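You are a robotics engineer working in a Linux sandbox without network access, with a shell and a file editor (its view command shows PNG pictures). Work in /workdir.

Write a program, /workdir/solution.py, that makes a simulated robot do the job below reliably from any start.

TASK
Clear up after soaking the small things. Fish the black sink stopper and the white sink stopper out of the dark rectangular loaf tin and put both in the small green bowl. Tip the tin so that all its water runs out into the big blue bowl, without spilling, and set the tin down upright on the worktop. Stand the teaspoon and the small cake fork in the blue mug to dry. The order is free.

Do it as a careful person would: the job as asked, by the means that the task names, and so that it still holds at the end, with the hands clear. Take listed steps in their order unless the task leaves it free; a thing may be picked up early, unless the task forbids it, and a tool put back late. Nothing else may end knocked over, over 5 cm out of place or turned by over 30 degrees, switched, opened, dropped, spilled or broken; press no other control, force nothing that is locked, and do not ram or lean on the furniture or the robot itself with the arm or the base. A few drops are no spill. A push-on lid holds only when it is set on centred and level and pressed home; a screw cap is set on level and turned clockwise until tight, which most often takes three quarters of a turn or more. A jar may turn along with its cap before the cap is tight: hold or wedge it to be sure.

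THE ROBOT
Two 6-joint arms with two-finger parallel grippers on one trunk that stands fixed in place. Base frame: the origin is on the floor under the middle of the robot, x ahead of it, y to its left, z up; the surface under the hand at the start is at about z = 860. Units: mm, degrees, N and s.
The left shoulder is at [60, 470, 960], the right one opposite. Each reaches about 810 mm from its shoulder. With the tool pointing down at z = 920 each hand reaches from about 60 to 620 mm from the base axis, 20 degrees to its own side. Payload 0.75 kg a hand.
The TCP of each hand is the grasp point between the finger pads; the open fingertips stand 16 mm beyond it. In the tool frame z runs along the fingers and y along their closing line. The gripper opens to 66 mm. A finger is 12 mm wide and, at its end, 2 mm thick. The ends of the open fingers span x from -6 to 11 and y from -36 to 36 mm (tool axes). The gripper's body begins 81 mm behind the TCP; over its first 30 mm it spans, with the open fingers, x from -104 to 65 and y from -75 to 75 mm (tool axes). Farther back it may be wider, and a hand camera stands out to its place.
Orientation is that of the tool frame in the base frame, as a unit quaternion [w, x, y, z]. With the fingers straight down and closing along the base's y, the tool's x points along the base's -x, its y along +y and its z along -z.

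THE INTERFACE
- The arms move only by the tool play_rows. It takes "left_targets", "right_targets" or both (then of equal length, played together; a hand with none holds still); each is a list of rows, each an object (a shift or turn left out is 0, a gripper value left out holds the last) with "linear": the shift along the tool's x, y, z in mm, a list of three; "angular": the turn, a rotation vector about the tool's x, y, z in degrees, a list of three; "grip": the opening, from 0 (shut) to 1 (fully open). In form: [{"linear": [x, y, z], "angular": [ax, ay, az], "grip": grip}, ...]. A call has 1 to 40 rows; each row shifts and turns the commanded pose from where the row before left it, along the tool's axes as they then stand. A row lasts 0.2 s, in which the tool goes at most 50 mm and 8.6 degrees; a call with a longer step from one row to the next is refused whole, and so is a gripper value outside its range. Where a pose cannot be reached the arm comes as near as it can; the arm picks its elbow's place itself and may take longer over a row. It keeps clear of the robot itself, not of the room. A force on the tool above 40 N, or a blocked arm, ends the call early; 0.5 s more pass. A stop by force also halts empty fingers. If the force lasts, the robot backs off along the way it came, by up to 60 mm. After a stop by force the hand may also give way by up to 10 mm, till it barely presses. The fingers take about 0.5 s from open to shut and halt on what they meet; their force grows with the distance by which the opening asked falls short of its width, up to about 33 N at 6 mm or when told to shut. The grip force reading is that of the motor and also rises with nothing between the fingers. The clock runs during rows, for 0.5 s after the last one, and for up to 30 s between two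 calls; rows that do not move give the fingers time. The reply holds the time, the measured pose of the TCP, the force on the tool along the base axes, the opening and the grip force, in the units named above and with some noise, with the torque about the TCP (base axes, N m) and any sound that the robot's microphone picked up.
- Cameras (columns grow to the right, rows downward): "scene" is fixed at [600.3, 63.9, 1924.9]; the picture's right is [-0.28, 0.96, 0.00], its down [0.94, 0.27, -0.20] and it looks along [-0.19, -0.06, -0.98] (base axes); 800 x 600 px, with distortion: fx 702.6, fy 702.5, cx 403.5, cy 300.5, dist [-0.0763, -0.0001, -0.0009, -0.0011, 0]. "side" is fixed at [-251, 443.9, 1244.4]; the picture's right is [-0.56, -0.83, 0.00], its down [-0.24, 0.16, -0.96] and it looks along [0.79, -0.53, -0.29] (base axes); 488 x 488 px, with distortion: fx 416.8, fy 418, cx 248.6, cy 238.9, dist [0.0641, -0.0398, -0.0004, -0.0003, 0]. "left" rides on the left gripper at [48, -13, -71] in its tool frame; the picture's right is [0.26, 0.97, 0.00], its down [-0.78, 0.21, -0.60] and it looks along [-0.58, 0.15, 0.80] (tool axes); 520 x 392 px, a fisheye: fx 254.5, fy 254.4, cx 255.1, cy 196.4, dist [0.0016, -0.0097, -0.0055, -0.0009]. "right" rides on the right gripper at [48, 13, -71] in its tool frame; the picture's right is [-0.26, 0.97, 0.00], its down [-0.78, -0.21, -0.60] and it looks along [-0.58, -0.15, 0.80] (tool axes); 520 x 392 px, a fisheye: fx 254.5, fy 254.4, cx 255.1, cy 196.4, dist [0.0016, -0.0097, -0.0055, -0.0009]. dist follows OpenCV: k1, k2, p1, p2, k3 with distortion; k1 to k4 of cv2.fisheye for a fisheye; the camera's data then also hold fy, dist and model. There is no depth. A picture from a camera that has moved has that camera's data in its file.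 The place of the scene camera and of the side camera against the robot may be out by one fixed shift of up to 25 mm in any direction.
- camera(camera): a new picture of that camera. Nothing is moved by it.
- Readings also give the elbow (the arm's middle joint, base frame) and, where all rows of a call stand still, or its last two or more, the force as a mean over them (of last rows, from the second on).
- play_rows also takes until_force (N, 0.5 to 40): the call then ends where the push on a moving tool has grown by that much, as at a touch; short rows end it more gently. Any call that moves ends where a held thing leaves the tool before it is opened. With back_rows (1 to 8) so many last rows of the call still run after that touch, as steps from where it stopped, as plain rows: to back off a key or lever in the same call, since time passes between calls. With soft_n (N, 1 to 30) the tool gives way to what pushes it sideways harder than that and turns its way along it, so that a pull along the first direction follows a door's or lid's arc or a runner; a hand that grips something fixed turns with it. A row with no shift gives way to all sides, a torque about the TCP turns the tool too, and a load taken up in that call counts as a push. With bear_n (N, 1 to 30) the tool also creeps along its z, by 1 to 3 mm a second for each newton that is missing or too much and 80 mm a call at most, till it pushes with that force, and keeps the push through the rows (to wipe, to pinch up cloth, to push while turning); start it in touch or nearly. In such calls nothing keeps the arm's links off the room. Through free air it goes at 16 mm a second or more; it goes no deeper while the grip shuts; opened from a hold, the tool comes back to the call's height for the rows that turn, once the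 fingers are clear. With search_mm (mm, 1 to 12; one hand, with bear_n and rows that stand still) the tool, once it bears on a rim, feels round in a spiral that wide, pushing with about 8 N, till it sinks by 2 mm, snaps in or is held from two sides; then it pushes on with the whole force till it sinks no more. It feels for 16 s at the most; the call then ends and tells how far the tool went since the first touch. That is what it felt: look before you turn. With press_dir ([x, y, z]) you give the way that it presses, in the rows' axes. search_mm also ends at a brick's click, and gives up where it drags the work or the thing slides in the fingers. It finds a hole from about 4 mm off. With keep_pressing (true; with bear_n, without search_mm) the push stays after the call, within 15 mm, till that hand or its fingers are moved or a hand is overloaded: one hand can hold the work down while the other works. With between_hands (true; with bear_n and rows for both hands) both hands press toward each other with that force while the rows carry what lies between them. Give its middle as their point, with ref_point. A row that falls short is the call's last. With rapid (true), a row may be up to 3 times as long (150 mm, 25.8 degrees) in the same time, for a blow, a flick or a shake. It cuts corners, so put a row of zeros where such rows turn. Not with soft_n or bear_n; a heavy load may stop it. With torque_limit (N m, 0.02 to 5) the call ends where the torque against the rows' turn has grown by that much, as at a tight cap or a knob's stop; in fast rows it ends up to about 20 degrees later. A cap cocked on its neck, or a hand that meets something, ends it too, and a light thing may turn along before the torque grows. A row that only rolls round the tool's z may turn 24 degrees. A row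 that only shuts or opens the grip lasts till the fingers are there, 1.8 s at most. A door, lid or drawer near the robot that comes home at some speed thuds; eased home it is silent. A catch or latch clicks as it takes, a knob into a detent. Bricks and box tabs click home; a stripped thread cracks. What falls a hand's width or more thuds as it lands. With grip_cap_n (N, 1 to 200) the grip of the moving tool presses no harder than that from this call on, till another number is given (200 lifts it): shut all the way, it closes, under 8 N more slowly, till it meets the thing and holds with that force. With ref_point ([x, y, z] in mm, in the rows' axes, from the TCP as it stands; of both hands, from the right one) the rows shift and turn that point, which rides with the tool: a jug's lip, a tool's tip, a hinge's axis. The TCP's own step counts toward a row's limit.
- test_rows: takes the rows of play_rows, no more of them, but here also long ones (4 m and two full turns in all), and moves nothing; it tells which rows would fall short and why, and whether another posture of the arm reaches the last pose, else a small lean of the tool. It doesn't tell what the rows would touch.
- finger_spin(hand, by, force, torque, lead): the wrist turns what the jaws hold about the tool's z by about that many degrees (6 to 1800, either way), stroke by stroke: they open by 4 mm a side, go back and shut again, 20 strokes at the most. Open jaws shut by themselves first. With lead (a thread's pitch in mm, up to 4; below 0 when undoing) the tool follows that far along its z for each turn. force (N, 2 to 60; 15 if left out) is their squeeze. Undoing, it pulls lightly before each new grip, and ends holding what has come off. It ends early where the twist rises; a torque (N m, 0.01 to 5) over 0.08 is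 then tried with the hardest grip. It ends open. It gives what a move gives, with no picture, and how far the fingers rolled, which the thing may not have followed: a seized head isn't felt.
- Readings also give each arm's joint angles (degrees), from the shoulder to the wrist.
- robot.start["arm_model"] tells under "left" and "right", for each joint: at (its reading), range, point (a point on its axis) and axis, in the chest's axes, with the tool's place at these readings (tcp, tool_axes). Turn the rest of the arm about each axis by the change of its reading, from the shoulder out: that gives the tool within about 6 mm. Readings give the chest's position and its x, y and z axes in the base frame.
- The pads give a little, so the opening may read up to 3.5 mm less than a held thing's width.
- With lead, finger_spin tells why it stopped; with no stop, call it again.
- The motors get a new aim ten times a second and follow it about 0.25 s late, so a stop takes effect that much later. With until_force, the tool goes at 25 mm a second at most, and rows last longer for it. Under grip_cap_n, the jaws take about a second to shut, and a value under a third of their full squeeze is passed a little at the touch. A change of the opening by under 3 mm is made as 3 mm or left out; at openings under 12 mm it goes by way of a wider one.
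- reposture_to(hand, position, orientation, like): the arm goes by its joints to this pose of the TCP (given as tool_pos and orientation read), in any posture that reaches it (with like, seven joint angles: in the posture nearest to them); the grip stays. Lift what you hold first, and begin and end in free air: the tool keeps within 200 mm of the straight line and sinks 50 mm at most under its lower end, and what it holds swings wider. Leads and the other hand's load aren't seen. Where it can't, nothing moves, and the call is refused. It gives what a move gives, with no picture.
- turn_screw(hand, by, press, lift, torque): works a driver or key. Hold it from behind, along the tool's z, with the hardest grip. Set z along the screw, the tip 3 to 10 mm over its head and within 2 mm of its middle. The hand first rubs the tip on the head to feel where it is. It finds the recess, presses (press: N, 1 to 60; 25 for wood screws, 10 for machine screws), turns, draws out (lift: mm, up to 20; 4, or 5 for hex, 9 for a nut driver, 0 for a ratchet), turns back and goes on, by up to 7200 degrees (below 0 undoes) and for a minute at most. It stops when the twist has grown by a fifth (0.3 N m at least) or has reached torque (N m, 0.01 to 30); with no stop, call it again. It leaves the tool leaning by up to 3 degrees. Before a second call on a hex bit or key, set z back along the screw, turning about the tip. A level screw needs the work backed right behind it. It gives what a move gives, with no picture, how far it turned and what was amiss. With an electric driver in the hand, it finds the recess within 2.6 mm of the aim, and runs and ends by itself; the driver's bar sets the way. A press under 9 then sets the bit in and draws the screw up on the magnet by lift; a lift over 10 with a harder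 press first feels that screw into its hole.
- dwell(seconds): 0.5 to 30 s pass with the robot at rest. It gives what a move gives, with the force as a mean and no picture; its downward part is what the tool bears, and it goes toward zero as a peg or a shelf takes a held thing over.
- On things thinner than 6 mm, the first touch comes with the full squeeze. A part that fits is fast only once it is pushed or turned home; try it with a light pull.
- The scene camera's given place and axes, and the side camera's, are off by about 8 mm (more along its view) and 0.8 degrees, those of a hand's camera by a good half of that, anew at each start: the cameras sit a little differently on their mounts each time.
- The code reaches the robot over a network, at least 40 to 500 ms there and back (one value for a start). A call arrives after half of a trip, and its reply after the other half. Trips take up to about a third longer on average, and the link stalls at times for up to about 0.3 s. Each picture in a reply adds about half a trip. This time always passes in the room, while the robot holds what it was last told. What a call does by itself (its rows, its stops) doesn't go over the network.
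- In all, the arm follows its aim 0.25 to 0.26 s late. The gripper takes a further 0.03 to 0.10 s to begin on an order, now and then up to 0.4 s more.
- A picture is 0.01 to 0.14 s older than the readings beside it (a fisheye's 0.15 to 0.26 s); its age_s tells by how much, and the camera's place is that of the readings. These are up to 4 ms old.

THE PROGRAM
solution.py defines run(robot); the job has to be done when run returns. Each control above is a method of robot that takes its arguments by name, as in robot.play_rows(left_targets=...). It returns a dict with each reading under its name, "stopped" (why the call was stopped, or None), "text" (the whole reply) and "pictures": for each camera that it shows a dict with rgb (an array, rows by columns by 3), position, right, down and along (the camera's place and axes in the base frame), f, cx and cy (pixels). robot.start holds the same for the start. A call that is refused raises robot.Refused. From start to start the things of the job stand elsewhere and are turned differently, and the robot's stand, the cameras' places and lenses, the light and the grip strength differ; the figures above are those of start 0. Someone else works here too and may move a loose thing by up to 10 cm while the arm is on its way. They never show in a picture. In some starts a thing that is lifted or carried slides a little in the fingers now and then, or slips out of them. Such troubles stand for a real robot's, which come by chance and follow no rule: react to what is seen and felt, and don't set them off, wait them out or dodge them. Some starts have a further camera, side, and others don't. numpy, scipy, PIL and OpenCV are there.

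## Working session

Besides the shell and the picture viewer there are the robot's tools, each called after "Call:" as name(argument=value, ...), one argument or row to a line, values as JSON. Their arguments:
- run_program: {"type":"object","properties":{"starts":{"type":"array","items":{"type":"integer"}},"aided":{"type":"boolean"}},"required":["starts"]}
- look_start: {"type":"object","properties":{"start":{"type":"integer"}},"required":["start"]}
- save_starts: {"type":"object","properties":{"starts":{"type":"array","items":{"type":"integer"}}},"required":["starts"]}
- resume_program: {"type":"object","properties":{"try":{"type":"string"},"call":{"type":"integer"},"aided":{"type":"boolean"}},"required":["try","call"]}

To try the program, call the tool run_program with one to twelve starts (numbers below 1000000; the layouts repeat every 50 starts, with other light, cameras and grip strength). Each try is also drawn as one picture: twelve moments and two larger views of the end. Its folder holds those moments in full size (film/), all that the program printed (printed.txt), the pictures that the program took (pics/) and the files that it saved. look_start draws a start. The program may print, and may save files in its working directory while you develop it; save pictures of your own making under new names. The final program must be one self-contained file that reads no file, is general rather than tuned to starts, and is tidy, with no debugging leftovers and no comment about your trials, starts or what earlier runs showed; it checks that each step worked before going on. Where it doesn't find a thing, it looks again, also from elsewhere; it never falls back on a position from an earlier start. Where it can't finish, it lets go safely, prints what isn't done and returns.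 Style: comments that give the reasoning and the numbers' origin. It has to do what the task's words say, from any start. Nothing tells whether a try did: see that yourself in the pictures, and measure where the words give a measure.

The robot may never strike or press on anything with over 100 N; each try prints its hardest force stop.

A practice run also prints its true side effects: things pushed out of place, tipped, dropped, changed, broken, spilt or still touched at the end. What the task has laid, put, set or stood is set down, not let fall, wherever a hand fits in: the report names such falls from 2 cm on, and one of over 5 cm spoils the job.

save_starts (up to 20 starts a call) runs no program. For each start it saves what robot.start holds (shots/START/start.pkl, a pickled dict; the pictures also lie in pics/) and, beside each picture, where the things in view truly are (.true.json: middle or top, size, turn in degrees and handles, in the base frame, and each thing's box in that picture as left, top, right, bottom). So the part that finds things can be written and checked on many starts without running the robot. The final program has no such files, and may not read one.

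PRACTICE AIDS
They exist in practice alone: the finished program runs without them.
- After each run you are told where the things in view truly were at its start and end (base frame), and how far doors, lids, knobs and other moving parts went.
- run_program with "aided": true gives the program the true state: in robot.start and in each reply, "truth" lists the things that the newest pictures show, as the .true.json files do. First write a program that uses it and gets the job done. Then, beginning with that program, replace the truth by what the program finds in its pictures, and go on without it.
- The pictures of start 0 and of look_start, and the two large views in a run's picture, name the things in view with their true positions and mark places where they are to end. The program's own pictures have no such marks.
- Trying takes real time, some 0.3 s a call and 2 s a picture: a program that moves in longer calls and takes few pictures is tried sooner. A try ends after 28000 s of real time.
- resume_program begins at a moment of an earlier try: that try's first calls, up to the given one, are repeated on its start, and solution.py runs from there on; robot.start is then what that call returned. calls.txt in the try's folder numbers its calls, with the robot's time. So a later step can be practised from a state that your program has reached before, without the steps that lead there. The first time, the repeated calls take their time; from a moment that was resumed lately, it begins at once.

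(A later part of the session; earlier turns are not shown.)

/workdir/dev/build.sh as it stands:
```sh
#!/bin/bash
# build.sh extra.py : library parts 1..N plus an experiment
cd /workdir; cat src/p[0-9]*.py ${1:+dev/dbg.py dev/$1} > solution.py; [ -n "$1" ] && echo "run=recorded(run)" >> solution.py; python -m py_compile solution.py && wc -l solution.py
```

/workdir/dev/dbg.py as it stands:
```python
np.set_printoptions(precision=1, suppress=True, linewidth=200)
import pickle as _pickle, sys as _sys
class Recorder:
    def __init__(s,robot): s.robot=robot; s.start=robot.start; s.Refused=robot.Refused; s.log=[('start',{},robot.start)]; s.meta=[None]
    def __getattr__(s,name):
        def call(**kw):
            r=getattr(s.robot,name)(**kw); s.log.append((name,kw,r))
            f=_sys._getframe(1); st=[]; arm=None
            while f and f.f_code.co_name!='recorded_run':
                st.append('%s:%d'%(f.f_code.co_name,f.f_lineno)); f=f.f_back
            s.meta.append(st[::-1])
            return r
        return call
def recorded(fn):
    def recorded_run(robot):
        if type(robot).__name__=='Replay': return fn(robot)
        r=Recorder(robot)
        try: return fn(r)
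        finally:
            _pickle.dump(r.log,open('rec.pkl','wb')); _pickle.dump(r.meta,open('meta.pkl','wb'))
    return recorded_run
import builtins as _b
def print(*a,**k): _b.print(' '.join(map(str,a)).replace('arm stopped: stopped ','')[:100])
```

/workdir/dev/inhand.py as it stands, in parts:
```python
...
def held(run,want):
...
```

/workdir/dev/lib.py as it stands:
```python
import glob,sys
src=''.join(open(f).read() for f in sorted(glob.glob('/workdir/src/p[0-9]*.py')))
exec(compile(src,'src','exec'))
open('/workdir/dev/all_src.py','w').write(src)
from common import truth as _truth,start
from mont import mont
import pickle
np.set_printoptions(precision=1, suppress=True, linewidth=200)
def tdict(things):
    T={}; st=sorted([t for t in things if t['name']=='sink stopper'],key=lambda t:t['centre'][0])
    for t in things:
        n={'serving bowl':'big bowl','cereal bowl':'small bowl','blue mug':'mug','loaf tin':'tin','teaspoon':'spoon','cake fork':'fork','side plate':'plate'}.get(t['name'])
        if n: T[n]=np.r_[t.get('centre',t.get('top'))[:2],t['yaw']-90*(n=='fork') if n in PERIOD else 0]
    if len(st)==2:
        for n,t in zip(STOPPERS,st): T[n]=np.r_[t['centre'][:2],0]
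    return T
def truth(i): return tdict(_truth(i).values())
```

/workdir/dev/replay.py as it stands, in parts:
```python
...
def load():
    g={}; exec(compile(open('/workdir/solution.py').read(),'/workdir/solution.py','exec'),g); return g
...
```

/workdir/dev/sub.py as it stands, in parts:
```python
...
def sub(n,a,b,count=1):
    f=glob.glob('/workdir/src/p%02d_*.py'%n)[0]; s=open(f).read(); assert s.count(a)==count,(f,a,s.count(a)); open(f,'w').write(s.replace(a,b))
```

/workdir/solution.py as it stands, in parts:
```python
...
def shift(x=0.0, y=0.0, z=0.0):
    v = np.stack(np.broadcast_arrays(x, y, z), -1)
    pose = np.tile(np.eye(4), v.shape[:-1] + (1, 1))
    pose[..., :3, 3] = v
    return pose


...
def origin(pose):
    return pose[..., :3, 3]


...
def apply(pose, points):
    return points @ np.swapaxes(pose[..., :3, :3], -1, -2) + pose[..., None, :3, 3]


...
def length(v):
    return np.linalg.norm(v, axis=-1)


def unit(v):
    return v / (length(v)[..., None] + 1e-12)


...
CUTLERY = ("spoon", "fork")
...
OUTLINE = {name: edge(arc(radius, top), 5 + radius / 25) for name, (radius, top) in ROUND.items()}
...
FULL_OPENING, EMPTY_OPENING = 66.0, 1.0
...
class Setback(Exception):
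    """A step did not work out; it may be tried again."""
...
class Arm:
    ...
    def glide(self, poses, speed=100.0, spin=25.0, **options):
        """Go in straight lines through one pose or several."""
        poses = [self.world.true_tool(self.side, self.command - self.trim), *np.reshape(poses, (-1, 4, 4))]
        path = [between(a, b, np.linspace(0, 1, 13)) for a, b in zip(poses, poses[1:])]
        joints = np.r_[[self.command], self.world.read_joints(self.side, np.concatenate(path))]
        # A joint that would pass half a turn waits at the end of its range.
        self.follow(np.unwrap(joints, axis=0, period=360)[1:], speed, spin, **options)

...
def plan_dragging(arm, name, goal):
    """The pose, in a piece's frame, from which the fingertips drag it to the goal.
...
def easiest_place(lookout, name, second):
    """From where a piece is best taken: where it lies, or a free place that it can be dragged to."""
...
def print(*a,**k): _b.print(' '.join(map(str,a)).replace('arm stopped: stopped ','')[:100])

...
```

View /workdir/dev/z.png

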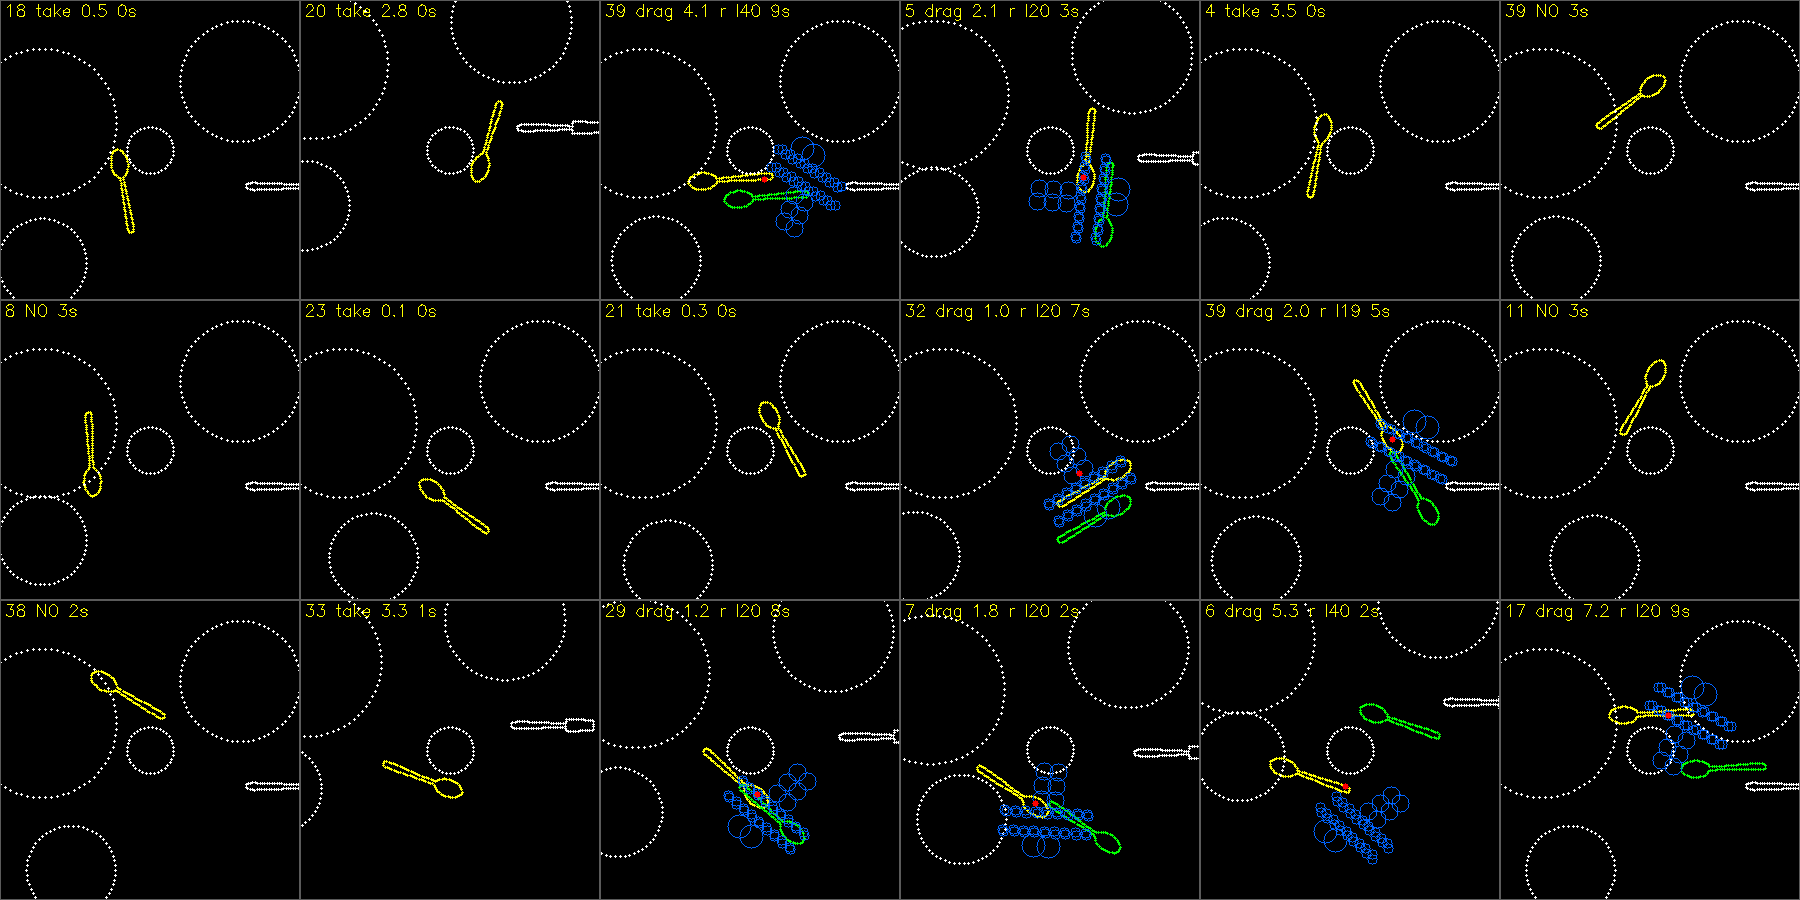

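```bash
cd /workdir/dev; cat > e13.py <<'EOF'

# cutlery only, with one forced sideways rake of each piece first
CHORES={k:v for k,v in CHORES.items() if k in CUTLERY}
_drag=drag; _stand=stand_cutlery; _forced=set()
def drag(lookout,name,goal):
    a=lookout.world.known[name].copy()
    pl=min([plan_dragging(r,name,goal) for r in lookout.arms.values()],key=lambda p:p.cost)
    _drag(lookout,name,goal); b=lookout.world.known[name]
    _b.print(name,'rake' if abs(origin(pl.option)[1])>12 else 'press','%.1f'%pl.cost,'want',origin(goal)[:2]-a[:2],'got',b-a)
def _st(lookout,name):
    w=lookout.world
    if name not in _forced and np.allclose(easiest_place(lookout,name,False),w[name]):
        _forced.add(name)
        others=np.concatenate([apply(w[o],OUTLINE[o][:,0]) for o in w.lying-{name}])
        goals=[w[name]@shift(0,s) for s in (-45,45)]
        room=[length(apply(g,OUTLINE[name][:,0])[:,None,:2]-others[:,:2]).min() for g in goals]
        if max(room)>25: drag(lookout,name,goals[int(np.argmax(room))])
    _stand(lookout,name)
CHORES={k:_st for k in CHORES}
EOF
./build.sh e13.py; cp ../solution.py s036.py
```

```text
1578 solution.py
```

Call:
run_program(
  starts=[62,59,72,89,12,22],
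  aided=true,
)

```text
start 62: the program ran to its end; ended at 298 s after 121 calls; force stops 0; side effects: none; picture: runs/036_start62/film.png
truly, at the start (base frame, mm): sink stopper middle [480.0, 330.0, 877.0], turned -90.0 degrees; cereal bowl middle [364.0, 107.0, 894.0], turned -84.0 degrees; sink stopper middle [580.0, 330.0, 877.0], turned -90.0 degrees; loaf tin middle [530.0, 330.0, 895.0], turned 0.0 degrees; serving bowl middle [595.0, 120.0, 910.0], turned -90.0 degrees; dark worktop top [660.0, 100.0, 860.0], turned -90.0 degrees; teaspoon middle [465.0, -91.0, 867.0], turned -77.0 degrees; blue mug top [550.0, -60.0, 867.0], turned 0.0 degrees; cake fork middle [490.0, -289.0, 863.0], turned 0.0 degrees; tumbler middle [430.0, -650.0, 906.0], turned -90.0 degrees; kitchen scale middle [610.0, -630.0, 869.0], turned -90.0 degrees
truly, at the end (base frame, mm): sink stopper middle [480.0, 330.0, 877.0], turned -90.0 degrees; cereal bowl middle [364.0, 107.0, 894.0], turned -84.0 degrees; sink stopper middle [580.0, 330.0, 877.0], turned -90.0 degrees; loaf tin middle [530.0, 330.0, 895.0], turned 0.0 degrees; serving bowl middle [595.0, 120.0, 910.0], turned -90.0 degrees; dark worktop top [660.0, 100.0, 860.0], turned -90.0 degrees; teaspoon middle [571.0, -61.0, 930.0], turned -172.0 degrees; blue mug top [550.0, -60.0, 867.0], turned 0.0 degrees; cake fork middle [562.0, -59.0, 928.0], turned 87.0 degrees; tumbler middle [430.0, -650.0, 906.0], turned -90.0 degrees; kitchen scale tare button middle [524.0, -685.0, 879.0], slid to -0.0 (shut 0.0, open 2.0)
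truly, parts that move: toaster browning dial turns from 0 (shut) to 250 (open) degrees: 100 at the start, 100 to 100 on the way, 100 at the end; kitchen scale tare button slides from 0 (shut) to 2 (open) mm: -0 at the start, -0 to -0 on the way, -0 at the end; kettle switch turns from 0 (shut) to 14 (open) degrees: 0 at the start, 0 to 0 on the way, 0 at the end; kettle lid turns from 0 (shut) to 82 (open) degrees: -0 at the start, -0 to -0 on the way, -0 at the end; right base cupboard door turns from 0 (shut) to 108 (open) degrees: 0 at the start, 0 to 0 on the way, 0 at the end; top drawer slides from 0 (shut) to 595 (open) mm: 0 at the start, 0 to 0 on the way, 0 at the end
spoon rake 0.8 want [-60. -30.] got [-72.2 -28.7  -9.4]
fork rake 0.0 want [-45.   -0.4] got [-62.   -1.3  -4.5]
fork: it has slipped out of the right hand
All done.

start 59: the program ran to its end; ended at 191 s after 94 calls; force stops 0; side effects: none; picture: runs/036_start59/film.png
truly, at the start (base frame, mm): sink stopper middle [430.0, 380.0, 877.0], turned -90.0 degrees; cereal bowl middle [317.0, 198.0, 894.0], turned -93.0 degrees; sink stopper middle [530.0, 380.0, 877.0], turned -90.0 degrees; loaf tin middle [480.0, 380.0, 895.0], turned 0.0 degrees; serving bowl middle [545.0, 170.0, 910.0], turned -90.0 degrees; dark worktop top [610.0, 150.0, 860.0], turned -90.0 degrees; teaspoon middle [378.0, 36.0, 867.0], turned 98.0 degrees; blue mug top [500.0, -10.0, 867.0], turned 0.0 degrees; cake fork middle [440.0, -239.0, 863.0], turned 0.0 degrees; tumbler middle [380.0, -600.0, 906.0], turned -90.0 degrees; kitchen scale tare button middle [474.0, -635.0, 879.0], slid to -0.0 (shut 0.0, open 2.0); kitchen scale middle [560.0, -580.0, 869.0], turned -90.0 degrees
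truly, at the end (base frame, mm): sink stopper middle [430.0, 380.0, 877.0], turned -90.0 degrees; cereal bowl middle [317.0, 198.0, 894.0], turned -93.0 degrees; sink stopper middle [530.0, 380.0, 877.0], turned -90.0 degrees; loaf tin middle [480.0, 380.0, 895.0], turned 0.0 degrees; serving bowl middle [545.0, 170.0, 910.0], turned -90.0 degrees; dark worktop top [610.0, 150.0, 860.0], turned -90.0 degrees; teaspoon middle [524.0, -8.0, 932.0], turned 178.0 degrees; blue mug top [500.0, -10.0, 867.0], turned 0.0 degrees; cake fork middle [516.0, -11.0, 930.0], turned -68.0 degrees; tumbler middle [380.0, -600.0, 906.0], turned -90.0 degrees; kitchen scale tare button middle [474.0, -635.0, 879.0], slid to -0.0 (shut 0.0, open 2.0); kitchen scale middle [560.0, -580.0, 869.0], turned -90.0 degrees
truly, parts that move: kitchen scale tare button slides from 0 (shut) to 2 (open) mm: -0 at the start, -0 to -0 on the way, -0 at the end; toaster browning dial turns from 0 (shut) to 250 (open) degrees: 100 at the start, 100 to 100 on the way, 100 at the end; top drawer slides from 0 (shut) to 595 (open) mm: 0 at the start, 0 to 0 on the way, 0 at the end; kettle switch turns from 0 (shut) to 14 (open) degrees: 0 at the start, 0 to 0 on the way, 0 at the end; right base cupboard door turns from 0 (shut) to 108 (open) degrees: 0 at the start, 0 to 0 on the way, 0 at the end; kettle lid turns from 0 (shut) to 82 (open) degrees: -0 at the start, -0 to -0 on the way, -0 at the end
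fork rake 0.0 want [-45.   -0.2] got [-58.3   1.3  -5.1]
All done.

start 72: the program ran to its end; ended at 254 s after 108 calls; force stops 0; side effects: none; picture: runs/036_start72/film.png
truly, at the start (base frame, mm): sink stopper middle [530.0, 380.0, 877.0], turned -90.0 degrees; cereal bowl middle [450.0, 170.0, 894.0], turned -90.0 degrees; sink stopper middle [630.0, 380.0, 877.0], turned -90.0 degrees; loaf tin middle [580.0, 380.0, 895.0], turned 0.0 degrees; serving bowl middle [645.0, 170.0, 910.0], turned -90.0 degrees; dark worktop top [710.0, 150.0, 860.0], turned -90.0 degrees; teaspoon middle [458.0, -52.0, 867.0], turned 174.0 degrees; blue mug top [600.0, -10.0, 867.0], turned 0.0 degrees; cake fork middle [540.0, -239.0, 863.0], turned 0.0 degrees; tumbler middle [480.0, -600.0, 906.0], turned -90.0 degrees; kitchen scale tare button middle [574.0, -635.0, 879.0], slid to -0.0 (shut 0.0, open 2.0)
truly, at the end (base frame, mm): sink stopper middle [530.0, 380.0, 877.0], turned -90.0 degrees; cereal bowl middle [450.0, 170.0, 894.0], turned -90.0 degrees; sink stopper middle [630.0, 380.0, 877.0], turned -90.0 degrees; loaf tin middle [580.0, 380.0, 895.0], turned 0.0 degrees; serving bowl middle [645.0, 170.0, 910.0], turned -90.0 degrees; dark worktop top [710.0, 150.0, 860.0], turned -90.0 degrees; teaspoon middle [609.0, -2.0, 924.0], turned 170.0 degrees; blue mug top [596.0, -10.0, 867.0], turned 4.0 degrees; cake fork middle [593.0, 1.0, 925.0], turned 12.0 degrees; tumbler middle [480.0, -600.0, 906.0], turned -90.0 degrees; kitchen scale tare button middle [574.0, -635.0, 879.0], slid to -0.0 (shut 0.0, open 2.0)
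truly, parts that move: kitchen scale tare button slides from 0 (shut) to 2 (open) mm: -0 at the start, -0 to -0 on the way, -0 at the end; kettle switch turns from 0 (shut) to 14 (open) degrees: 0 at the start, 0 to 0 on the way, 0 at the end; right base cupboard door turns from 0 (shut) to 108 (open) degrees: 0 at the start, 0 to 0 on the way, 0 at the end; top drawer slides from 0 (shut) to 595 (open) mm: 0 at the start, 0 to 0 on the way, 0 at the end; kettle lid turns from 0 (shut) to 82 (open) degrees: -0 at the start, -0 to -0 on the way, -0 at the end
spoon rake 0.3 want [ -4.4 -44.8] got [ -2.4 -60.9  10.8]
fork rake 0.2 want [-45.    0.1] got [-53.4   1.1  -4.8]
All done.

start 89: the program ran to its end; ended at 447 s after 164 calls; force stops 0; side effects: none; picture: runs/036_start89/film.png
truly, at the start (base frame, mm): sink stopper middle [480.0, 330.0, 877.0], turned -90.0 degrees; cereal bowl middle [366.0, 97.0, 894.0], turned 100.0 degrees; sink stopper middle [580.0, 330.0, 877.0], turned -90.0 degrees; loaf tin middle [530.0, 330.0, 895.0], turned 0.0 degrees; serving bowl middle [595.0, 120.0, 910.0], turned -90.0 degrees; dark worktop top [660.0, 100.0, 860.0], turned -90.0 degrees; teaspoon middle [458.0, -124.0, 867.0], turned -97.0 degrees; blue mug top [550.0, -60.0, 867.0], turned 0.0 degrees; cake fork middle [490.0, -289.0, 863.0], turned 0.0 degrees; tumbler middle [430.0, -650.0, 906.0], turned -90.0 degrees; kitchen scale tare button middle [524.0, -685.0, 879.0], slid to -0.0 (shut 0.0, open 2.0)
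truly, at the end (base frame, mm): sink stopper middle [480.0, 330.0, 877.0], turned -90.0 degrees; cereal bowl middle [366.0, 97.0, 894.0], turned 100.0 degrees; sink stopper middle [580.0, 330.0, 877.0], turned -90.0 degrees; loaf tin middle [530.0, 330.0, 895.0], turned 0.0 degrees; serving bowl middle [595.0, 120.0, 910.0], turned -90.0 degrees; dark worktop top [660.0, 100.0, 860.0], turned -90.0 degrees; teaspoon middle [563.0, -82.0, 934.0], turned 117.0 degrees; cake fork middle [567.0, -53.0, 929.0], turned -77.0 degrees; tumbler middle [430.0, -650.0, 906.0], turned -90.0 degrees; kitchen scale tare button middle [524.0, -685.0, 879.0], slid to -0.0 (shut 0.0, open 2.0)
truly, parts that move: kitchen scale tare button slides from 0 (shut) to 2 (open) mm: -0 at the start, -0 to -0 on the way, -0 at the end; toaster browning dial turns from 0 (shut) to 250 (open) degrees: 100 at the start, 100 to 100 on the way, 100 at the end; kettle switch turns from 0 (shut) to 14 (open) degrees: 0 at the start, 0 to 0 on the way, 0 at the end; kettle lid turns from 0 (shut) to 82 (open) degrees: -0 at the start, -0 to -0 on the way, -0 at the end; right base cupboard door turns from 0 (shut) to 108 (open) degrees: 0 at the start, 0 to 0 on the way, 0 at the end; toaster cancel button slides from 0 (shut) to 2 (open) mm: -0 at the start, -0 to -0 on the way, -0 at the end
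spoon rake 0.5 want [-44.6   6.2] got [-52.5   7.5  -6.8]
spoon: it has slipped out of the right hand
spoon: no camera finds the spoon
fork rake 0.0 want [-45.   -0.2] got [-59.8   1.4  -4.1]
fork: it has slipped out of the right hand
spoon: no camera finds the spoon
Not done: the spoon isn't cleared

start 12: the program ran to its end; ended at 364 s after 134 calls; force stops 0; side effects: none; picture: runs/036_start12/film.png
truly, at the start (base frame, mm): sink stopper middle [480.0, 330.0, 877.0], turned -90.0 degrees; cereal bowl middle [364.0, 107.0, 894.0], turned -84.0 degrees; sink stopper middle [580.0, 330.0, 877.0], turned -90.0 degrees; loaf tin middle [530.0, 330.0, 895.0], turned 0.0 degrees; serving bowl middle [595.0, 120.0, 910.0], turned -90.0 degrees; dark worktop top [660.0, 100.0, 860.0], turned -90.0 degrees; teaspoon middle [465.0, -91.0, 867.0], turned -77.0 degrees; blue mug top [550.0, -60.0, 867.0], turned 0.0 degrees; cake fork middle [490.0, -289.0, 863.0], turned 0.0 degrees; tumbler middle [430.0, -650.0, 906.0], turned -90.0 degrees; kitchen scale tare button middle [524.0, -685.0, 879.0], slid to -0.0 (shut 0.0, open 2.0); kitchen scale middle [610.0, -630.0, 869.0], turned -90.0 degrees
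truly, at the end (base frame, mm): sink stopper middle [480.0, 330.0, 877.0], turned -90.0 degrees; cereal bowl middle [364.0, 107.0, 894.0], turned -84.0 degrees; sink stopper middle [580.0, 330.0, 877.0], turned -90.0 degrees; loaf tin middle [530.0, 330.0, 895.0], turned 0.0 degrees; serving bowl middle [595.0, 120.0, 910.0], turned -90.0 degrees; dark worktop top [660.0, 100.0, 860.0], turned -90.0 degrees; teaspoon middle [560.0, -50.0, 927.0], turned -165.0 degrees; blue mug top [550.0, -60.0, 867.0], turned 0.0 degrees; cake fork middle [553.0, -54.0, 927.0], turned -35.0 degrees; tumbler middle [430.0, -650.0, 906.0], turned -90.0 degrees; kitchen scale tare button middle [524.0, -685.0, 879.0], slid to -0.0 (shut 0.0, open 2.0)
truly, parts that move: kitchen scale tare button slides from 0 (shut) to 2 (open) mm: -0 at the start, -0 to -0 on the way, -0 at the end; toaster browning dial turns from 0 (shut) to 250 (open) degrees: 100 at the start, 100 to 100 on the way, 100 at the end; kettle switch turns from 0 (shut) to 14 (open) degrees: 0 at the start, 0 to 0 on the way, 0 at the end; kettle lid turns from 0 (shut) to 82 (open) degrees: -0 at the start, -0 to -0 on the way, -0 at the end; right base cupboard door turns from 0 (shut) to 108 (open) degrees: 0 at the start, 0 to 0 on the way, 0 at the end; top drawer slides from 0 (shut) to 595 (open) mm: 0 at the start, 0 to 0 on the way, 0 at the end
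spoon rake 0.8 want [-60. -30.] got [-67.4 -28.7  -6.6]
spoon: the spoon has moved
spoon rake 0.0 want [-44.6  -5.9] got [-57.   -9.8  -7.9]
fork rake 0.0 want [-45.   -0.4] got [-61.1  -0.8  -4. ]
All done.

start 22: the program ran to its end; ended at 235 s after 108 calls; force stops 0; side effects: none; picture: runs/036_start22/film.png
truly, at the start (base frame, mm): sink stopper middle [530.0, 380.0, 877.0], turned -90.0 degrees; cereal bowl middle [450.0, 170.0, 894.0], turned -90.0 degrees; sink stopper middle [630.0, 380.0, 877.0], turned -90.0 degrees; loaf tin middle [580.0, 380.0, 895.0], turned 0.0 degrees; serving bowl middle [645.0, 170.0, 910.0], turned -90.0 degrees; dark worktop top [710.0, 150.0, 860.0], turned -90.0 degrees; teaspoon middle [458.0, -52.0, 867.0], turned 174.0 degrees; blue mug top [600.0, -10.0, 867.0], turned 0.0 degrees; cake fork middle [540.0, -239.0, 863.0], turned 0.0 degrees; tumbler middle [480.0, -600.0, 906.0], turned -90.0 degrees; kitchen scale tare button middle [574.0, -635.0, 879.0], slid to -0.0 (shut 0.0, open 2.0)
truly, at the end (base frame, mm): sink stopper middle [530.0, 380.0, 877.0], turned -90.0 degrees; cereal bowl middle [450.0, 170.0, 894.0], turned -90.0 degrees; sink stopper middle [630.0, 380.0, 877.0], turned -90.0 degrees; loaf tin middle [580.0, 380.0, 895.0], turned 0.0 degrees; serving bowl middle [645.0, 170.0, 910.0], turned -90.0 degrees; dark worktop top [710.0, 150.0, 860.0], turned -90.0 degrees; teaspoon middle [616.0, -3.0, 929.0], turned -158.0 degrees; blue mug top [600.0, -10.0, 867.0], turned 0.0 degrees; cake fork middle [609.0, -9.0, 927.0], turned -60.0 degrees; tumbler middle [480.0, -600.0, 906.0], turned -90.0 degrees; kitchen scale tare button middle [574.0, -635.0,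 879.0], slid to -0.0 (shut 0.0, open 2.0)
truly, parts that move: kitchen scale tare button slides from 0 (shut) to 2 (open) mm: -0 at the start, -0 to -0 on the way, -0 at the end; kettle switch turns from 0 (shut) to 14 (open) degrees: 0 at the start, 0 to 0 on the way, 0 at the end; right base cupboard door turns from 0 (shut) to 108 (open) degrees: 0 at the start, 0 to 0 on the way, 0 at the end; top drawer slides from 0 (shut) to 595 (open) mm: 0 at the start, 0 to 0 on the way, 0 at the end; kettle lid turns from 0 (shut) to 82 (open) degrees: -0 at the start, -0 to -0 on the way, -0 at the end
spoon rake 0.3 want [ -4.8 -44.7] got [  0.4 -61.4  11.6]
fork rake 0.2 want [-45.    0.2] got [-53.7   0.5  -4.2]
All done.
```

```bash
cd /workdir/dev; cat calls.py; python calls.py 036_start89 48 70 teaspoon | cut -c1-230
```

```text
from lib import *
def load(run):
    d=f'/workdir/runs/{run}'; return pickle.load(open(d+'/rec.pkl','rb')),pickle.load(open(d+'/meta.pkl','rb'))
def where(m): return '>'.join(x.split(':')[0][:9]+(':'+x.split(':')[1] if k==0 else '') for k,x in enumerate([x for x in m if x.split(':')[0] not in('run','play','follow','<lambda>','picture','persist')]))
if __name__=='__main__':
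  L,M=load(sys.argv[1]); a,b=int(sys.argv[2]),int(sys.argv[3]); name=sys.argv[4] if len(sys.argv)>4 else '###'
  cmd={s:read_pose(L[0][2],s) for s in SHOULDER}
  for i,(n,k,r) in enumerate(L):
    t=['%s y%d t%s'%(np.array(t['centre']).astype(int),t['yaw'],t.get('tilt')) for t in (r.get('truth') or []) if name in t['name'] and 'centre' in t]
    if n!='play_rows':
        if a<=i<=b and len(sys.argv)>5: print(i,k.get('camera',n),*t)
        continue
    for s in SHOULDER:
        if s+'_targets' not in k: continue
        for row in k[s+'_targets']: cmd[s]=cmd[s]@shift(*row.get('linear',[0,0,0]))@turn(*row.get('angular',[0,0,0]))
        R=read_pose(r,s); I=lambda v:str(np.round(v).astype(int).tolist()).replace(' ','')
        if a<=i<=b: print(i,where(M[i]),'t%.0f'%r['t'],'n%d'%len(k[s+'_targets']),I(origin(R)),'lag',I(difference(R,cmd[s])),'q',I(joints_for(s,R)),'w',r[s+'_grip_width'],'F',I(r[s+'_contact_force']),*t,(r['stopped'] or '')[:70])
        if r['stopped']: cmd[s]=R
48 do_chore:1495>_st>stand_cut>take_hold>grip t120 n2 [418,-62,877] lag [-1,0,0,0,0,0] q [47,36,73,6,62,-30] w 7.8 F [-7,-7,4] [ 404 -115  867] y-103 t18 
49 do_chore:1495>_st>stand_cut>bring>rise>glide t123 n13 [400,-83,1031] lag [3,2,-25,-3,2,0] q [47,28,57,4,89,-28] w 1.1 F [4,4,-7] [ 380 -138 1019] y-104 t89 
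50 do_chore:1495>_st>stand_cut>bring>swing t129 n23 [523,-65,1125] lag [2,-1,2,0,0,0] q [57,29,78,-105,61,113] w 0.7 F [2,3,4] [ 533  -58 1072] y175 t89 
51 withdraw:1135>park>swing t134 n23 [258,-561,1148] lag [3,-1,-2,0,0,0] q [-25,-25,97,1,107,1] w 65.9 F [12,-4,9] [563 -82 934] y117 t74 
53 do_chore:1493>find>outlooks>swing t144 n13 [340,281,1134] lag [-4,3,0,0,0,0] q [37,-16,95,-5,80,6] w 65.9 F [-8,7,-9] [563 -82 934] y117 t74 
55 do_chore:1493>find>outlooks>swing t150 n9 [396,419,1129] lag [-3,1,-2,-1,0,0] q [2,-9,88,11,92,-56] w 65.9 F [-13,-1,-13] [563 -82 934] y117 t74 
57 do_chore:1493>find>outlooks>swing t156 n12 [225,169,1135] lag [-1,1,-1,0,0,0] q [71,-8,86,-16,94,61] w 65.9 F [0,1,-2] [563 -82 934] y117 t74 
59 do_chore:1493>find>outlooks>swing t162 n12 [259,191,1132] lag [0,-2,-3,1,0,0] q [55,-18,99,0,75,-6] w 65.9 F [6,-11,10] [563 -82 934] y117 t74 
61 do_chore:1493>find>outlooks>swing t168 n11 [368,329,1132] lag [-3,0,1,0,0,0] q [26,4,72,-3,114,1] w 65.9 F [-16,7,-14] [563 -82 934] y117 t74 
63 do_chore:1493>find>outlooks>swing t174 n10 [409,475,1129] lag [3,0,-6,-1,1,0] q [3,-14,94,-6,81,12] w 65.9 F [13,-2,11] [563 -82 934] y117 t74 
65 do_chore:1493>find>park>swing t180 n8 [256,572,1150] lag [3,2,-4,-1,0,0] q [-26,-24,96,-2,107,-1] w 65.9 F [9,2,6] [563 -82 934] y117 t74 
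66 do_chore:1493>find>outlooks>swing t183 n13 [339,-278,1131] lag [-2,-3,0,-1,0,0] q [36,-16,96,-2,80,6] w 65.9 F [-7,-7,-6] [563 -82 934] y117 t74 
68 do_chore:1493>find>outlooks>swing t189 n9 [396,-414,1129] lag [-2,0,0,0,0,0] q [2,-9,88,13,92,-56] w 65.9 F [-13,1,-13] [563 -82 934] y117 t74 
70 do_chore:1493>find>outlooks>swing t195 n12 [220,-171,1127] lag [0,-1,-2,-1,0,0] q [69,-8,88,-13,93,61] w 65.9 F [-3,-9,-8] [563 -82 934] y117 t74 
```

View /workdir/runs/036_start89/film.png

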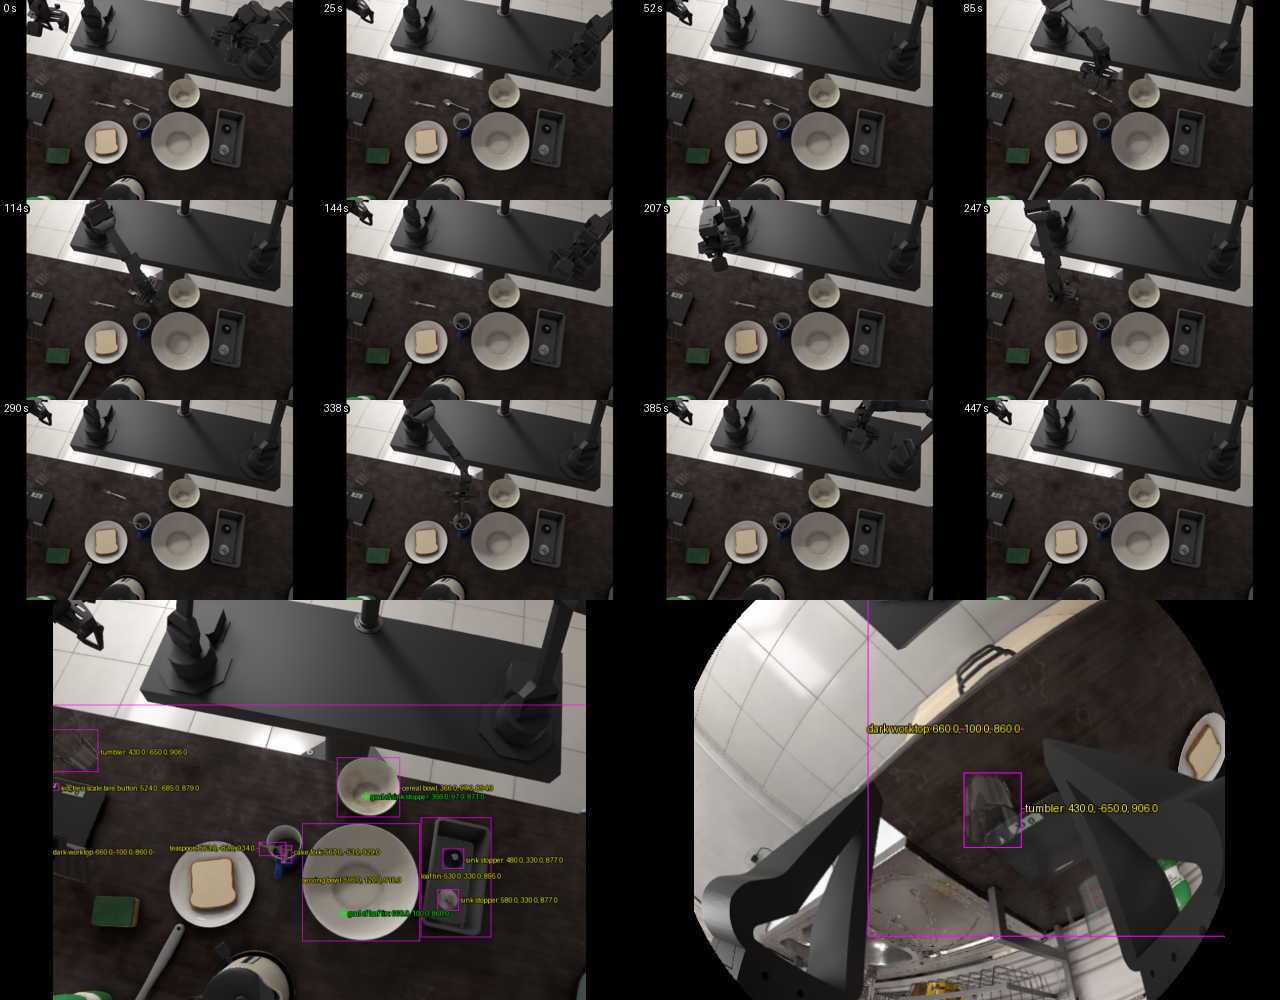

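```bash
cd /workdir/dev; cat > t47.py <<'EOF'
import glob,pickle,numpy as np,sys
for d in sorted(glob.glob('/workdir/runs/0[23]*')):
    try: L=pickle.load(open(d+'/rec.pkl','rb')); M=pickle.load(open(d+'/meta.pkl','rb'))
    except Exception: continue
    last={'left':66,'right':66}; g={'left':1,'right':1}
    for i,(n,k,r) in enumerate(L):
        if n!='play_rows': continue
        for s in last:
            if s+'_targets' not in k: continue
            for row in k[s+'_targets']: g[s]=row.get('grip',g[s])
            w=r[s+'_grip_width']; fn=[x.split(':')[0] for x in M[i]]
            if g[s]==0 and ((w<2.6 and not (last[s]<2.6 and w>1.0 ) and last[s]>=1.0 and not ('empty_tin' in fn and w>1.5)) or (r['stopped'] and 'force' not in r['stopped'])):
                tool=np.array(r[s+'_tool_pos'])
                near=[(t['name'][-5:],int(np.linalg.norm(np.array(t['centre'])-tool)),int(t['centre'][2])) for t in (r.get('truth') or []) if 'centre' in t and any(x in t['name'] for x in('spoon','fork','stopper','tin')) and np.linalg.norm(np.array(t['centre'])-tool)<200]
                print(d[-12:],i,'>'.join(x[:7] for x in fn[-5:-1]),'%.1f->%.1f'%(last[s],w),'F',r[s+'_grasp_force'],near[:2],(r['stopped'] or '')[:60])
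            last[s]=w
EOF
time python t47.py
```

```text
s/022_start5 148 do_chor>stand_c>take_ho>grip 26.0->0.0 F 24.5 [('opper', 191, 884), ('opper', 159, 889)] 
s/022_start5 163 do_chor>stand_c>take_ho>grip 26.5->1.7 F 32.1 [('opper', 188, 884), ('opper', 157, 889)] 
s/022_start5 165 stand_c>bring>swing>follow 1.1->0.0 F 22.9 [] stopped in row 14 (right hand): the held thing left the tool
s/022_start5 209 do_chor>stand_c>take_ho>grip 26.0->0.0 F 25.8 [('spoon', 28, 868), (' fork', 48, 863)] 
/023_start11 31 run>grip 25.8->1.4 F 23.2 [('spoon', 39, 871), (' fork', 176, 863)] 
/023_start11 44 run>grip 25.5->1.4 F 23.0 [('spoon', 38, 870), (' fork', 170, 863)] 
/023_start11 59 run>grip 15.4->1.4 F 23.4 [('spoon', 38, 872), (' fork', 170, 863)] 
/023_start11 73 run>grip 16.5->1.4 F 23.3 [('spoon', 37, 870), (' fork', 167, 863)] 
/023_start11 87 run>grip 25.5->1.7 F 23.0 [('spoon', 24, 870), (' fork', 154, 863)] 
/023_start11 104 run>grip 25.8->1.4 F 23.3 [('spoon', 32, 873), (' fork', 165, 863)] 
/023_start14 40 run>grip 25.2->1.1 F 33.0 [('spoon', 39, 870), (' fork', 131, 863)] 
/023_start14 55 run>grip 15.8->1.1 F 33.1 [('spoon', 38, 872), (' fork', 127, 863)] 
/023_start14 69 run>grip 15.1->1.1 F 32.9 [('spoon', 39, 870), (' fork', 122, 863)] 
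/023_start14 97 run>grip 25.6->1.4 F 32.8 [('spoon', 37, 871), (' fork', 125, 863)] 
/023_start14 127 run>grip 16.2->1.1 F 32.9 [('spoon', 34, 873), (' fork', 129, 863)] 
/023_start14 141 run>grip 16.6->1.1 F 32.9 [('spoon', 34, 873), (' fork', 127, 863)] 
/023_start14 155 run>grip 25.9->1.4 F 32.9 [('spoon', 23, 871), (' fork', 136, 863)] 
/023_start17 31 run>grip 25.2->0.0 F 15.6 [('spoon', 39, 867), (' fork', 136, 863)] 
/023_start17 44 run>grip 24.4->1.3 F 21.1 [('spoon', 33, 870), (' fork', 135, 863)] 
/023_start17 87 run>grip 24.7->1.8 F 21.3 [('spoon', 21, 871), (' fork', 148, 863)] 
/023_start17 101 run>grip 26.8->0.0 F 16.5 [('spoon', 40, 867), (' fork', 134, 863)] 
/023_start17 114 run>grip 27.0->1.6 F 20.7 [('spoon', 36, 870), (' fork', 135, 863)] 
/023_start17 129 run>grip 17.4->1.6 F 21.1 [('spoon', 35, 871), (' fork', 135, 863)] 
/023_start17 143 run>grip 16.9->1.6 F 20.7 [('spoon', 36, 871), (' fork', 133, 863)] 
/023_start17 161 run>grip 26.5->1.8 F 21.0 [('spoon', 25, 871), (' fork', 142, 863)] 
/024_start11 132 run>grip 25.2->1.4 F 22.9 [('spoon', 38, 870), (' fork', 168, 863)] 
/024_start11 173 run>grip 25.8->1.7 F 23.0 [('spoon', 52, 872), (' fork', 178, 863)] 
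/024_start14 109 run>grip 25.9->1.8 F 33.3 [('spoon', 42, 869), (' fork', 157, 863)] 
/024_start14 122 run>grip 25.2->1.8 F 32.6 [('spoon', 42, 870), (' fork', 157, 863)] 
/025_start12 151 stand_c>pinch>take_ho>grip 26.0->0.0 F 25.7 [('opper', 118, 884), ('opper', 119, 890)] 
/025_start22 142 bring>rise>glide>follow 7.8->0.0 F 25.8 [('spoon', 131, 867)] stopped in row 12 (right hand): the held thing left the tool
/028_start52 148 rise>glide>follow>play 9.0->0.0 F 17.8 [('spoon', 128, 867), (' fork', 92, 863)] stopped in row 7 (right hand): the held thing left the tool;
/030_start56 199 find>outlook>swing>follow 4.1->0.0 F 22.3 [] stopped in row 6 (left hand): the held thing left the tool; 
/032_start59 151 stand_c>bring>swing>follow 7.6->0.0 F 25.7 [('spoon', 180, 867)] stopped in row 7 (left hand): the held thing left the tool; 
/032_start59 165 bring>rise>glide>follow 8.0->0.0 F 24.8 [('spoon', 113, 867), (' fork', 178, 863)] stopped in row 5 (right hand): the held thing left the tool;
/032_start59 183 stand_c>pinch>take_ho>grip 26.2->0.0 F 26.3 [('spoon', 74, 867)] 
/032_start59 230 stand_c>pinch>take_ho>grip 25.8->0.0 F 26.0 [('spoon', 79, 867), (' fork', 94, 932)] 
/032_start59 254 stand_c>pinch>take_ho>grip 25.8->0.0 F 26.0 [('spoon', 95, 867), (' fork', 92, 932)] 
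/033_start50 31 run>grip 26.0->0.0 F 16.9 [('spoon', 53, 867), (' fork', 174, 863)] 
/033_start50 54 run>grip 26.0->0.0 F 17.2 [('spoon', 68, 867), (' fork', 149, 863)] 
/033_start50 71 run>grip 25.7->0.0 F 17.2 [('spoon', 97, 867), (' fork', 22, 863)] 
/033_start50 87 run>grip 25.5->0.0 F 17.2 [('spoon', 59, 867), (' fork', 60, 863)] 
/033_start50 103 run>grip 25.5->0.0 F 15.1 [('spoon', 156, 867), (' fork', 42, 863)] 
/033_start52 41 run>grip 25.9->0.0 F 17.2 [('spoon', 162, 867), (' fork', 26, 863)] 
/033_start52 56 run>grip 25.9->0.0 F 17.5 [('spoon', 30, 867), (' fork', 157, 863)] 
/033_start52 72 run>grip 25.5->0.0 F 16.7 [('spoon', 192, 867), (' fork', 51, 863)] 
/033_start52 87 run>grip 25.9->0.0 F 17.7 [('spoon', 62, 867), (' fork', 139, 863)] 
/033_start52 104 run>grip 25.9->0.0 F 17.2 [('spoon', 104, 867), (' fork', 53, 863)] 
/033_start52 119 run>grip 25.9->0.0 F 17.5 [('spoon', 60, 867), (' fork', 58, 863)] 
/033_start52 135 run>grip 25.6->0.0 F 17.1 [('spoon', 117, 867), (' fork', 50, 863)] 
/034_start59 120 drag>drag>glide>follow 25.8->0.0 F 25.8 [] 
/034_start60 52 drag>drag>glide>follow 26.1->0.0 F 26.2 [] 
/034_start62 39 drag>drag>glide>follow 25.9->0.0 F 20.3 [('spoon', 35, 867)] 
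/034_start62 76 drag>drag>glide>follow 25.9->0.0 F 20.3 [] 
/034_start62 133 drag>drag>glide>follow 25.7->0.0 F 20.8 [] 
/034_start68 45 drag>drag>glide>follow 26.0->0.0 F 25.5 [('spoon', 44, 868)] 
/034_start68 62 stand_c>_th>take_ho>grip 26.4->1.2 F 33.3 [('spoon', 46, 874)] 
/034_start72 90 drag>drag>glide>follow 25.8->0.0 F 26.1 [('spoon', 89, 928), (' fork', 61, 863)] 
/034_start75 36 stand_c>_th>take_ho>grip 25.9->0.0 F 18.8 [('spoon', 50, 867)] 
/034_start75 93 drag>drag>glide>follow 25.9->0.0 F 18.4 [('spoon', 74, 928), (' fork', 59, 863)] 
/034_start75 106 drag>drag>glide>follow 25.9->0.0 F 18.6 [('spoon', 144, 928), (' fork', 41, 863)] 
/035_start62 139 stand_c>drag>glide>follow 25.9->0.0 F 20.1 [('opper', 198, 888), ('spoon', 35, 867)] 
/035_start62 152 stand_c>drag>glide>follow 25.9->0.0 F 20.2 [('opper', 199, 888), ('spoon', 34, 867)] 
/035_start62 165 stand_c>drag>glide>follow 25.9->0.0 F 20.3 [('spoon', 34, 867)] 
/035_start62 182 do_chor>stand_c>take_ho>grip 25.9->0.0 F 20.6 [('opper', 194, 884), ('opper', 188, 888)] 
/035_start62 193 stand_c>drag>glide>follow 25.9->0.0 F 20.2 [('spoon', 32, 867)] 
/035_start62 206 stand_c>drag>glide>follow 25.9->0.0 F 20.5 [('spoon', 33, 867)] 
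/035_start62 219 stand_c>drag>glide>follow 25.9->0.0 F 20.0 [('spoon', 34, 867)] 
/035_start62 236 do_chor>stand_c>take_ho>grip 25.7->0.0 F 20.0 [('spoon', 36, 867)] 
/035_start62 247 stand_c>drag>glide>follow 25.9->0.0 F 21.1 [('spoon', 32, 867)] 
/035_start66 174 bring>rise>glide>follow 8.8->0.0 F 25.5 [(' fork', 151, 863)] stopped in row 11 (right hand): the held thing left the tool
/035_start69 158 bring>rise>glide>follow 6.8->0.0 F 20.5 [('spoon', 141, 867)] stopped in row 9 (right hand): the held thing left the tool;
/035_start69 174 stand_c>bring>swing>follow 7.3->1.3 F 28.8 [('spoon', 49, 1080)] 
/036_start62 89 bring>rise>glide>follow 8.9->0.0 F 20.8 [(' fork', 169, 863)] stopped in row 11 (right hand): the held thing left the tool
/036_start72 48 bring>rise>glide>follow 6.8->1.3 F 33.3 [('spoon', 40, 1028)] 
/036_start89 49 bring>rise>glide>follow 7.8->1.1 F 33.1 [('spoon', 59, 1019)] 
/036_start89 50 stand_c>bring>swing>follow 1.1->0.7 F 32.6 [('spoon', 54, 1072)] 
/036_start89 104 bring>rise>glide>follow 8.9->0.0 F 26.0 [(' fork', 120, 863)] stopped in row 9 (right hand): the held thing left the tool;
real	0m4.804s
user	0m1.800s
sys	0m2.790s
```

```bash
cd /workdir/dev; cat sub.py; cat > ed3.py <<'EOF'
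from sub import sub
sub(5,"FULL_OPENING, EMPTY_OPENING = 66.0, 1.0\n","FULL_OPENING = 66.0\nEMPTY_OPENING = 0.2  # empty fingers read 0; a handle that has rolled onto its edge still reads 0.7\n")
sub(5,'''class Moved(Setback):''','''class Slipped(Setback):
    """The fingers have lost what they held."""


class Moved(Setback):''')
sub(5,'''raise Setback(f"it has slipped out of the {self.side} hand")''','''raise Slipped(f"it has slipped out of the {self.side} hand")''')
sub(9,'''    # The hand trails by 10 mm, and a rake has 12 mm to go before it meets the piece.
    arm.glide([first, shift(*way + unit(way) * (10 + 12 * raking)) @ first], speed=30)''','''    # Pressing fingers trail by 10 mm, and a rake has as far to go before it meets the piece.
    arm.glide([first, shift(*way + 10 * unit(way)) @ first], speed=30)''')
sub(9,"# one that has rolled onto its edge reads 2 mm, and is let go again","# one that rolls onto its edge as it is gripped is let go again")
sub(10,'''    CHORES[name](lookout, name)
    lookout.done.add(name)''','''    try:
        CHORES[name](lookout, name)
    except Slipped as slip:
        if name == "tin":
            raise
        print(f"{name}: {slip}")  # it may still have come down in the right place
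    lookout.done.add(name)''')
EOF
python ed3.py; ./build.sh none.py; cp ../solution.py s037.py
```

```text
import glob
def sub(n,a,b,count=1):
    f=glob.glob('/workdir/src/p%02d_*.py'%n)[0]; s=open(f).read(); assert s.count(a)==count,(f,a,s.count(a)); open(f,'w').write(s.replace(a,b))
1570 solution.py
```

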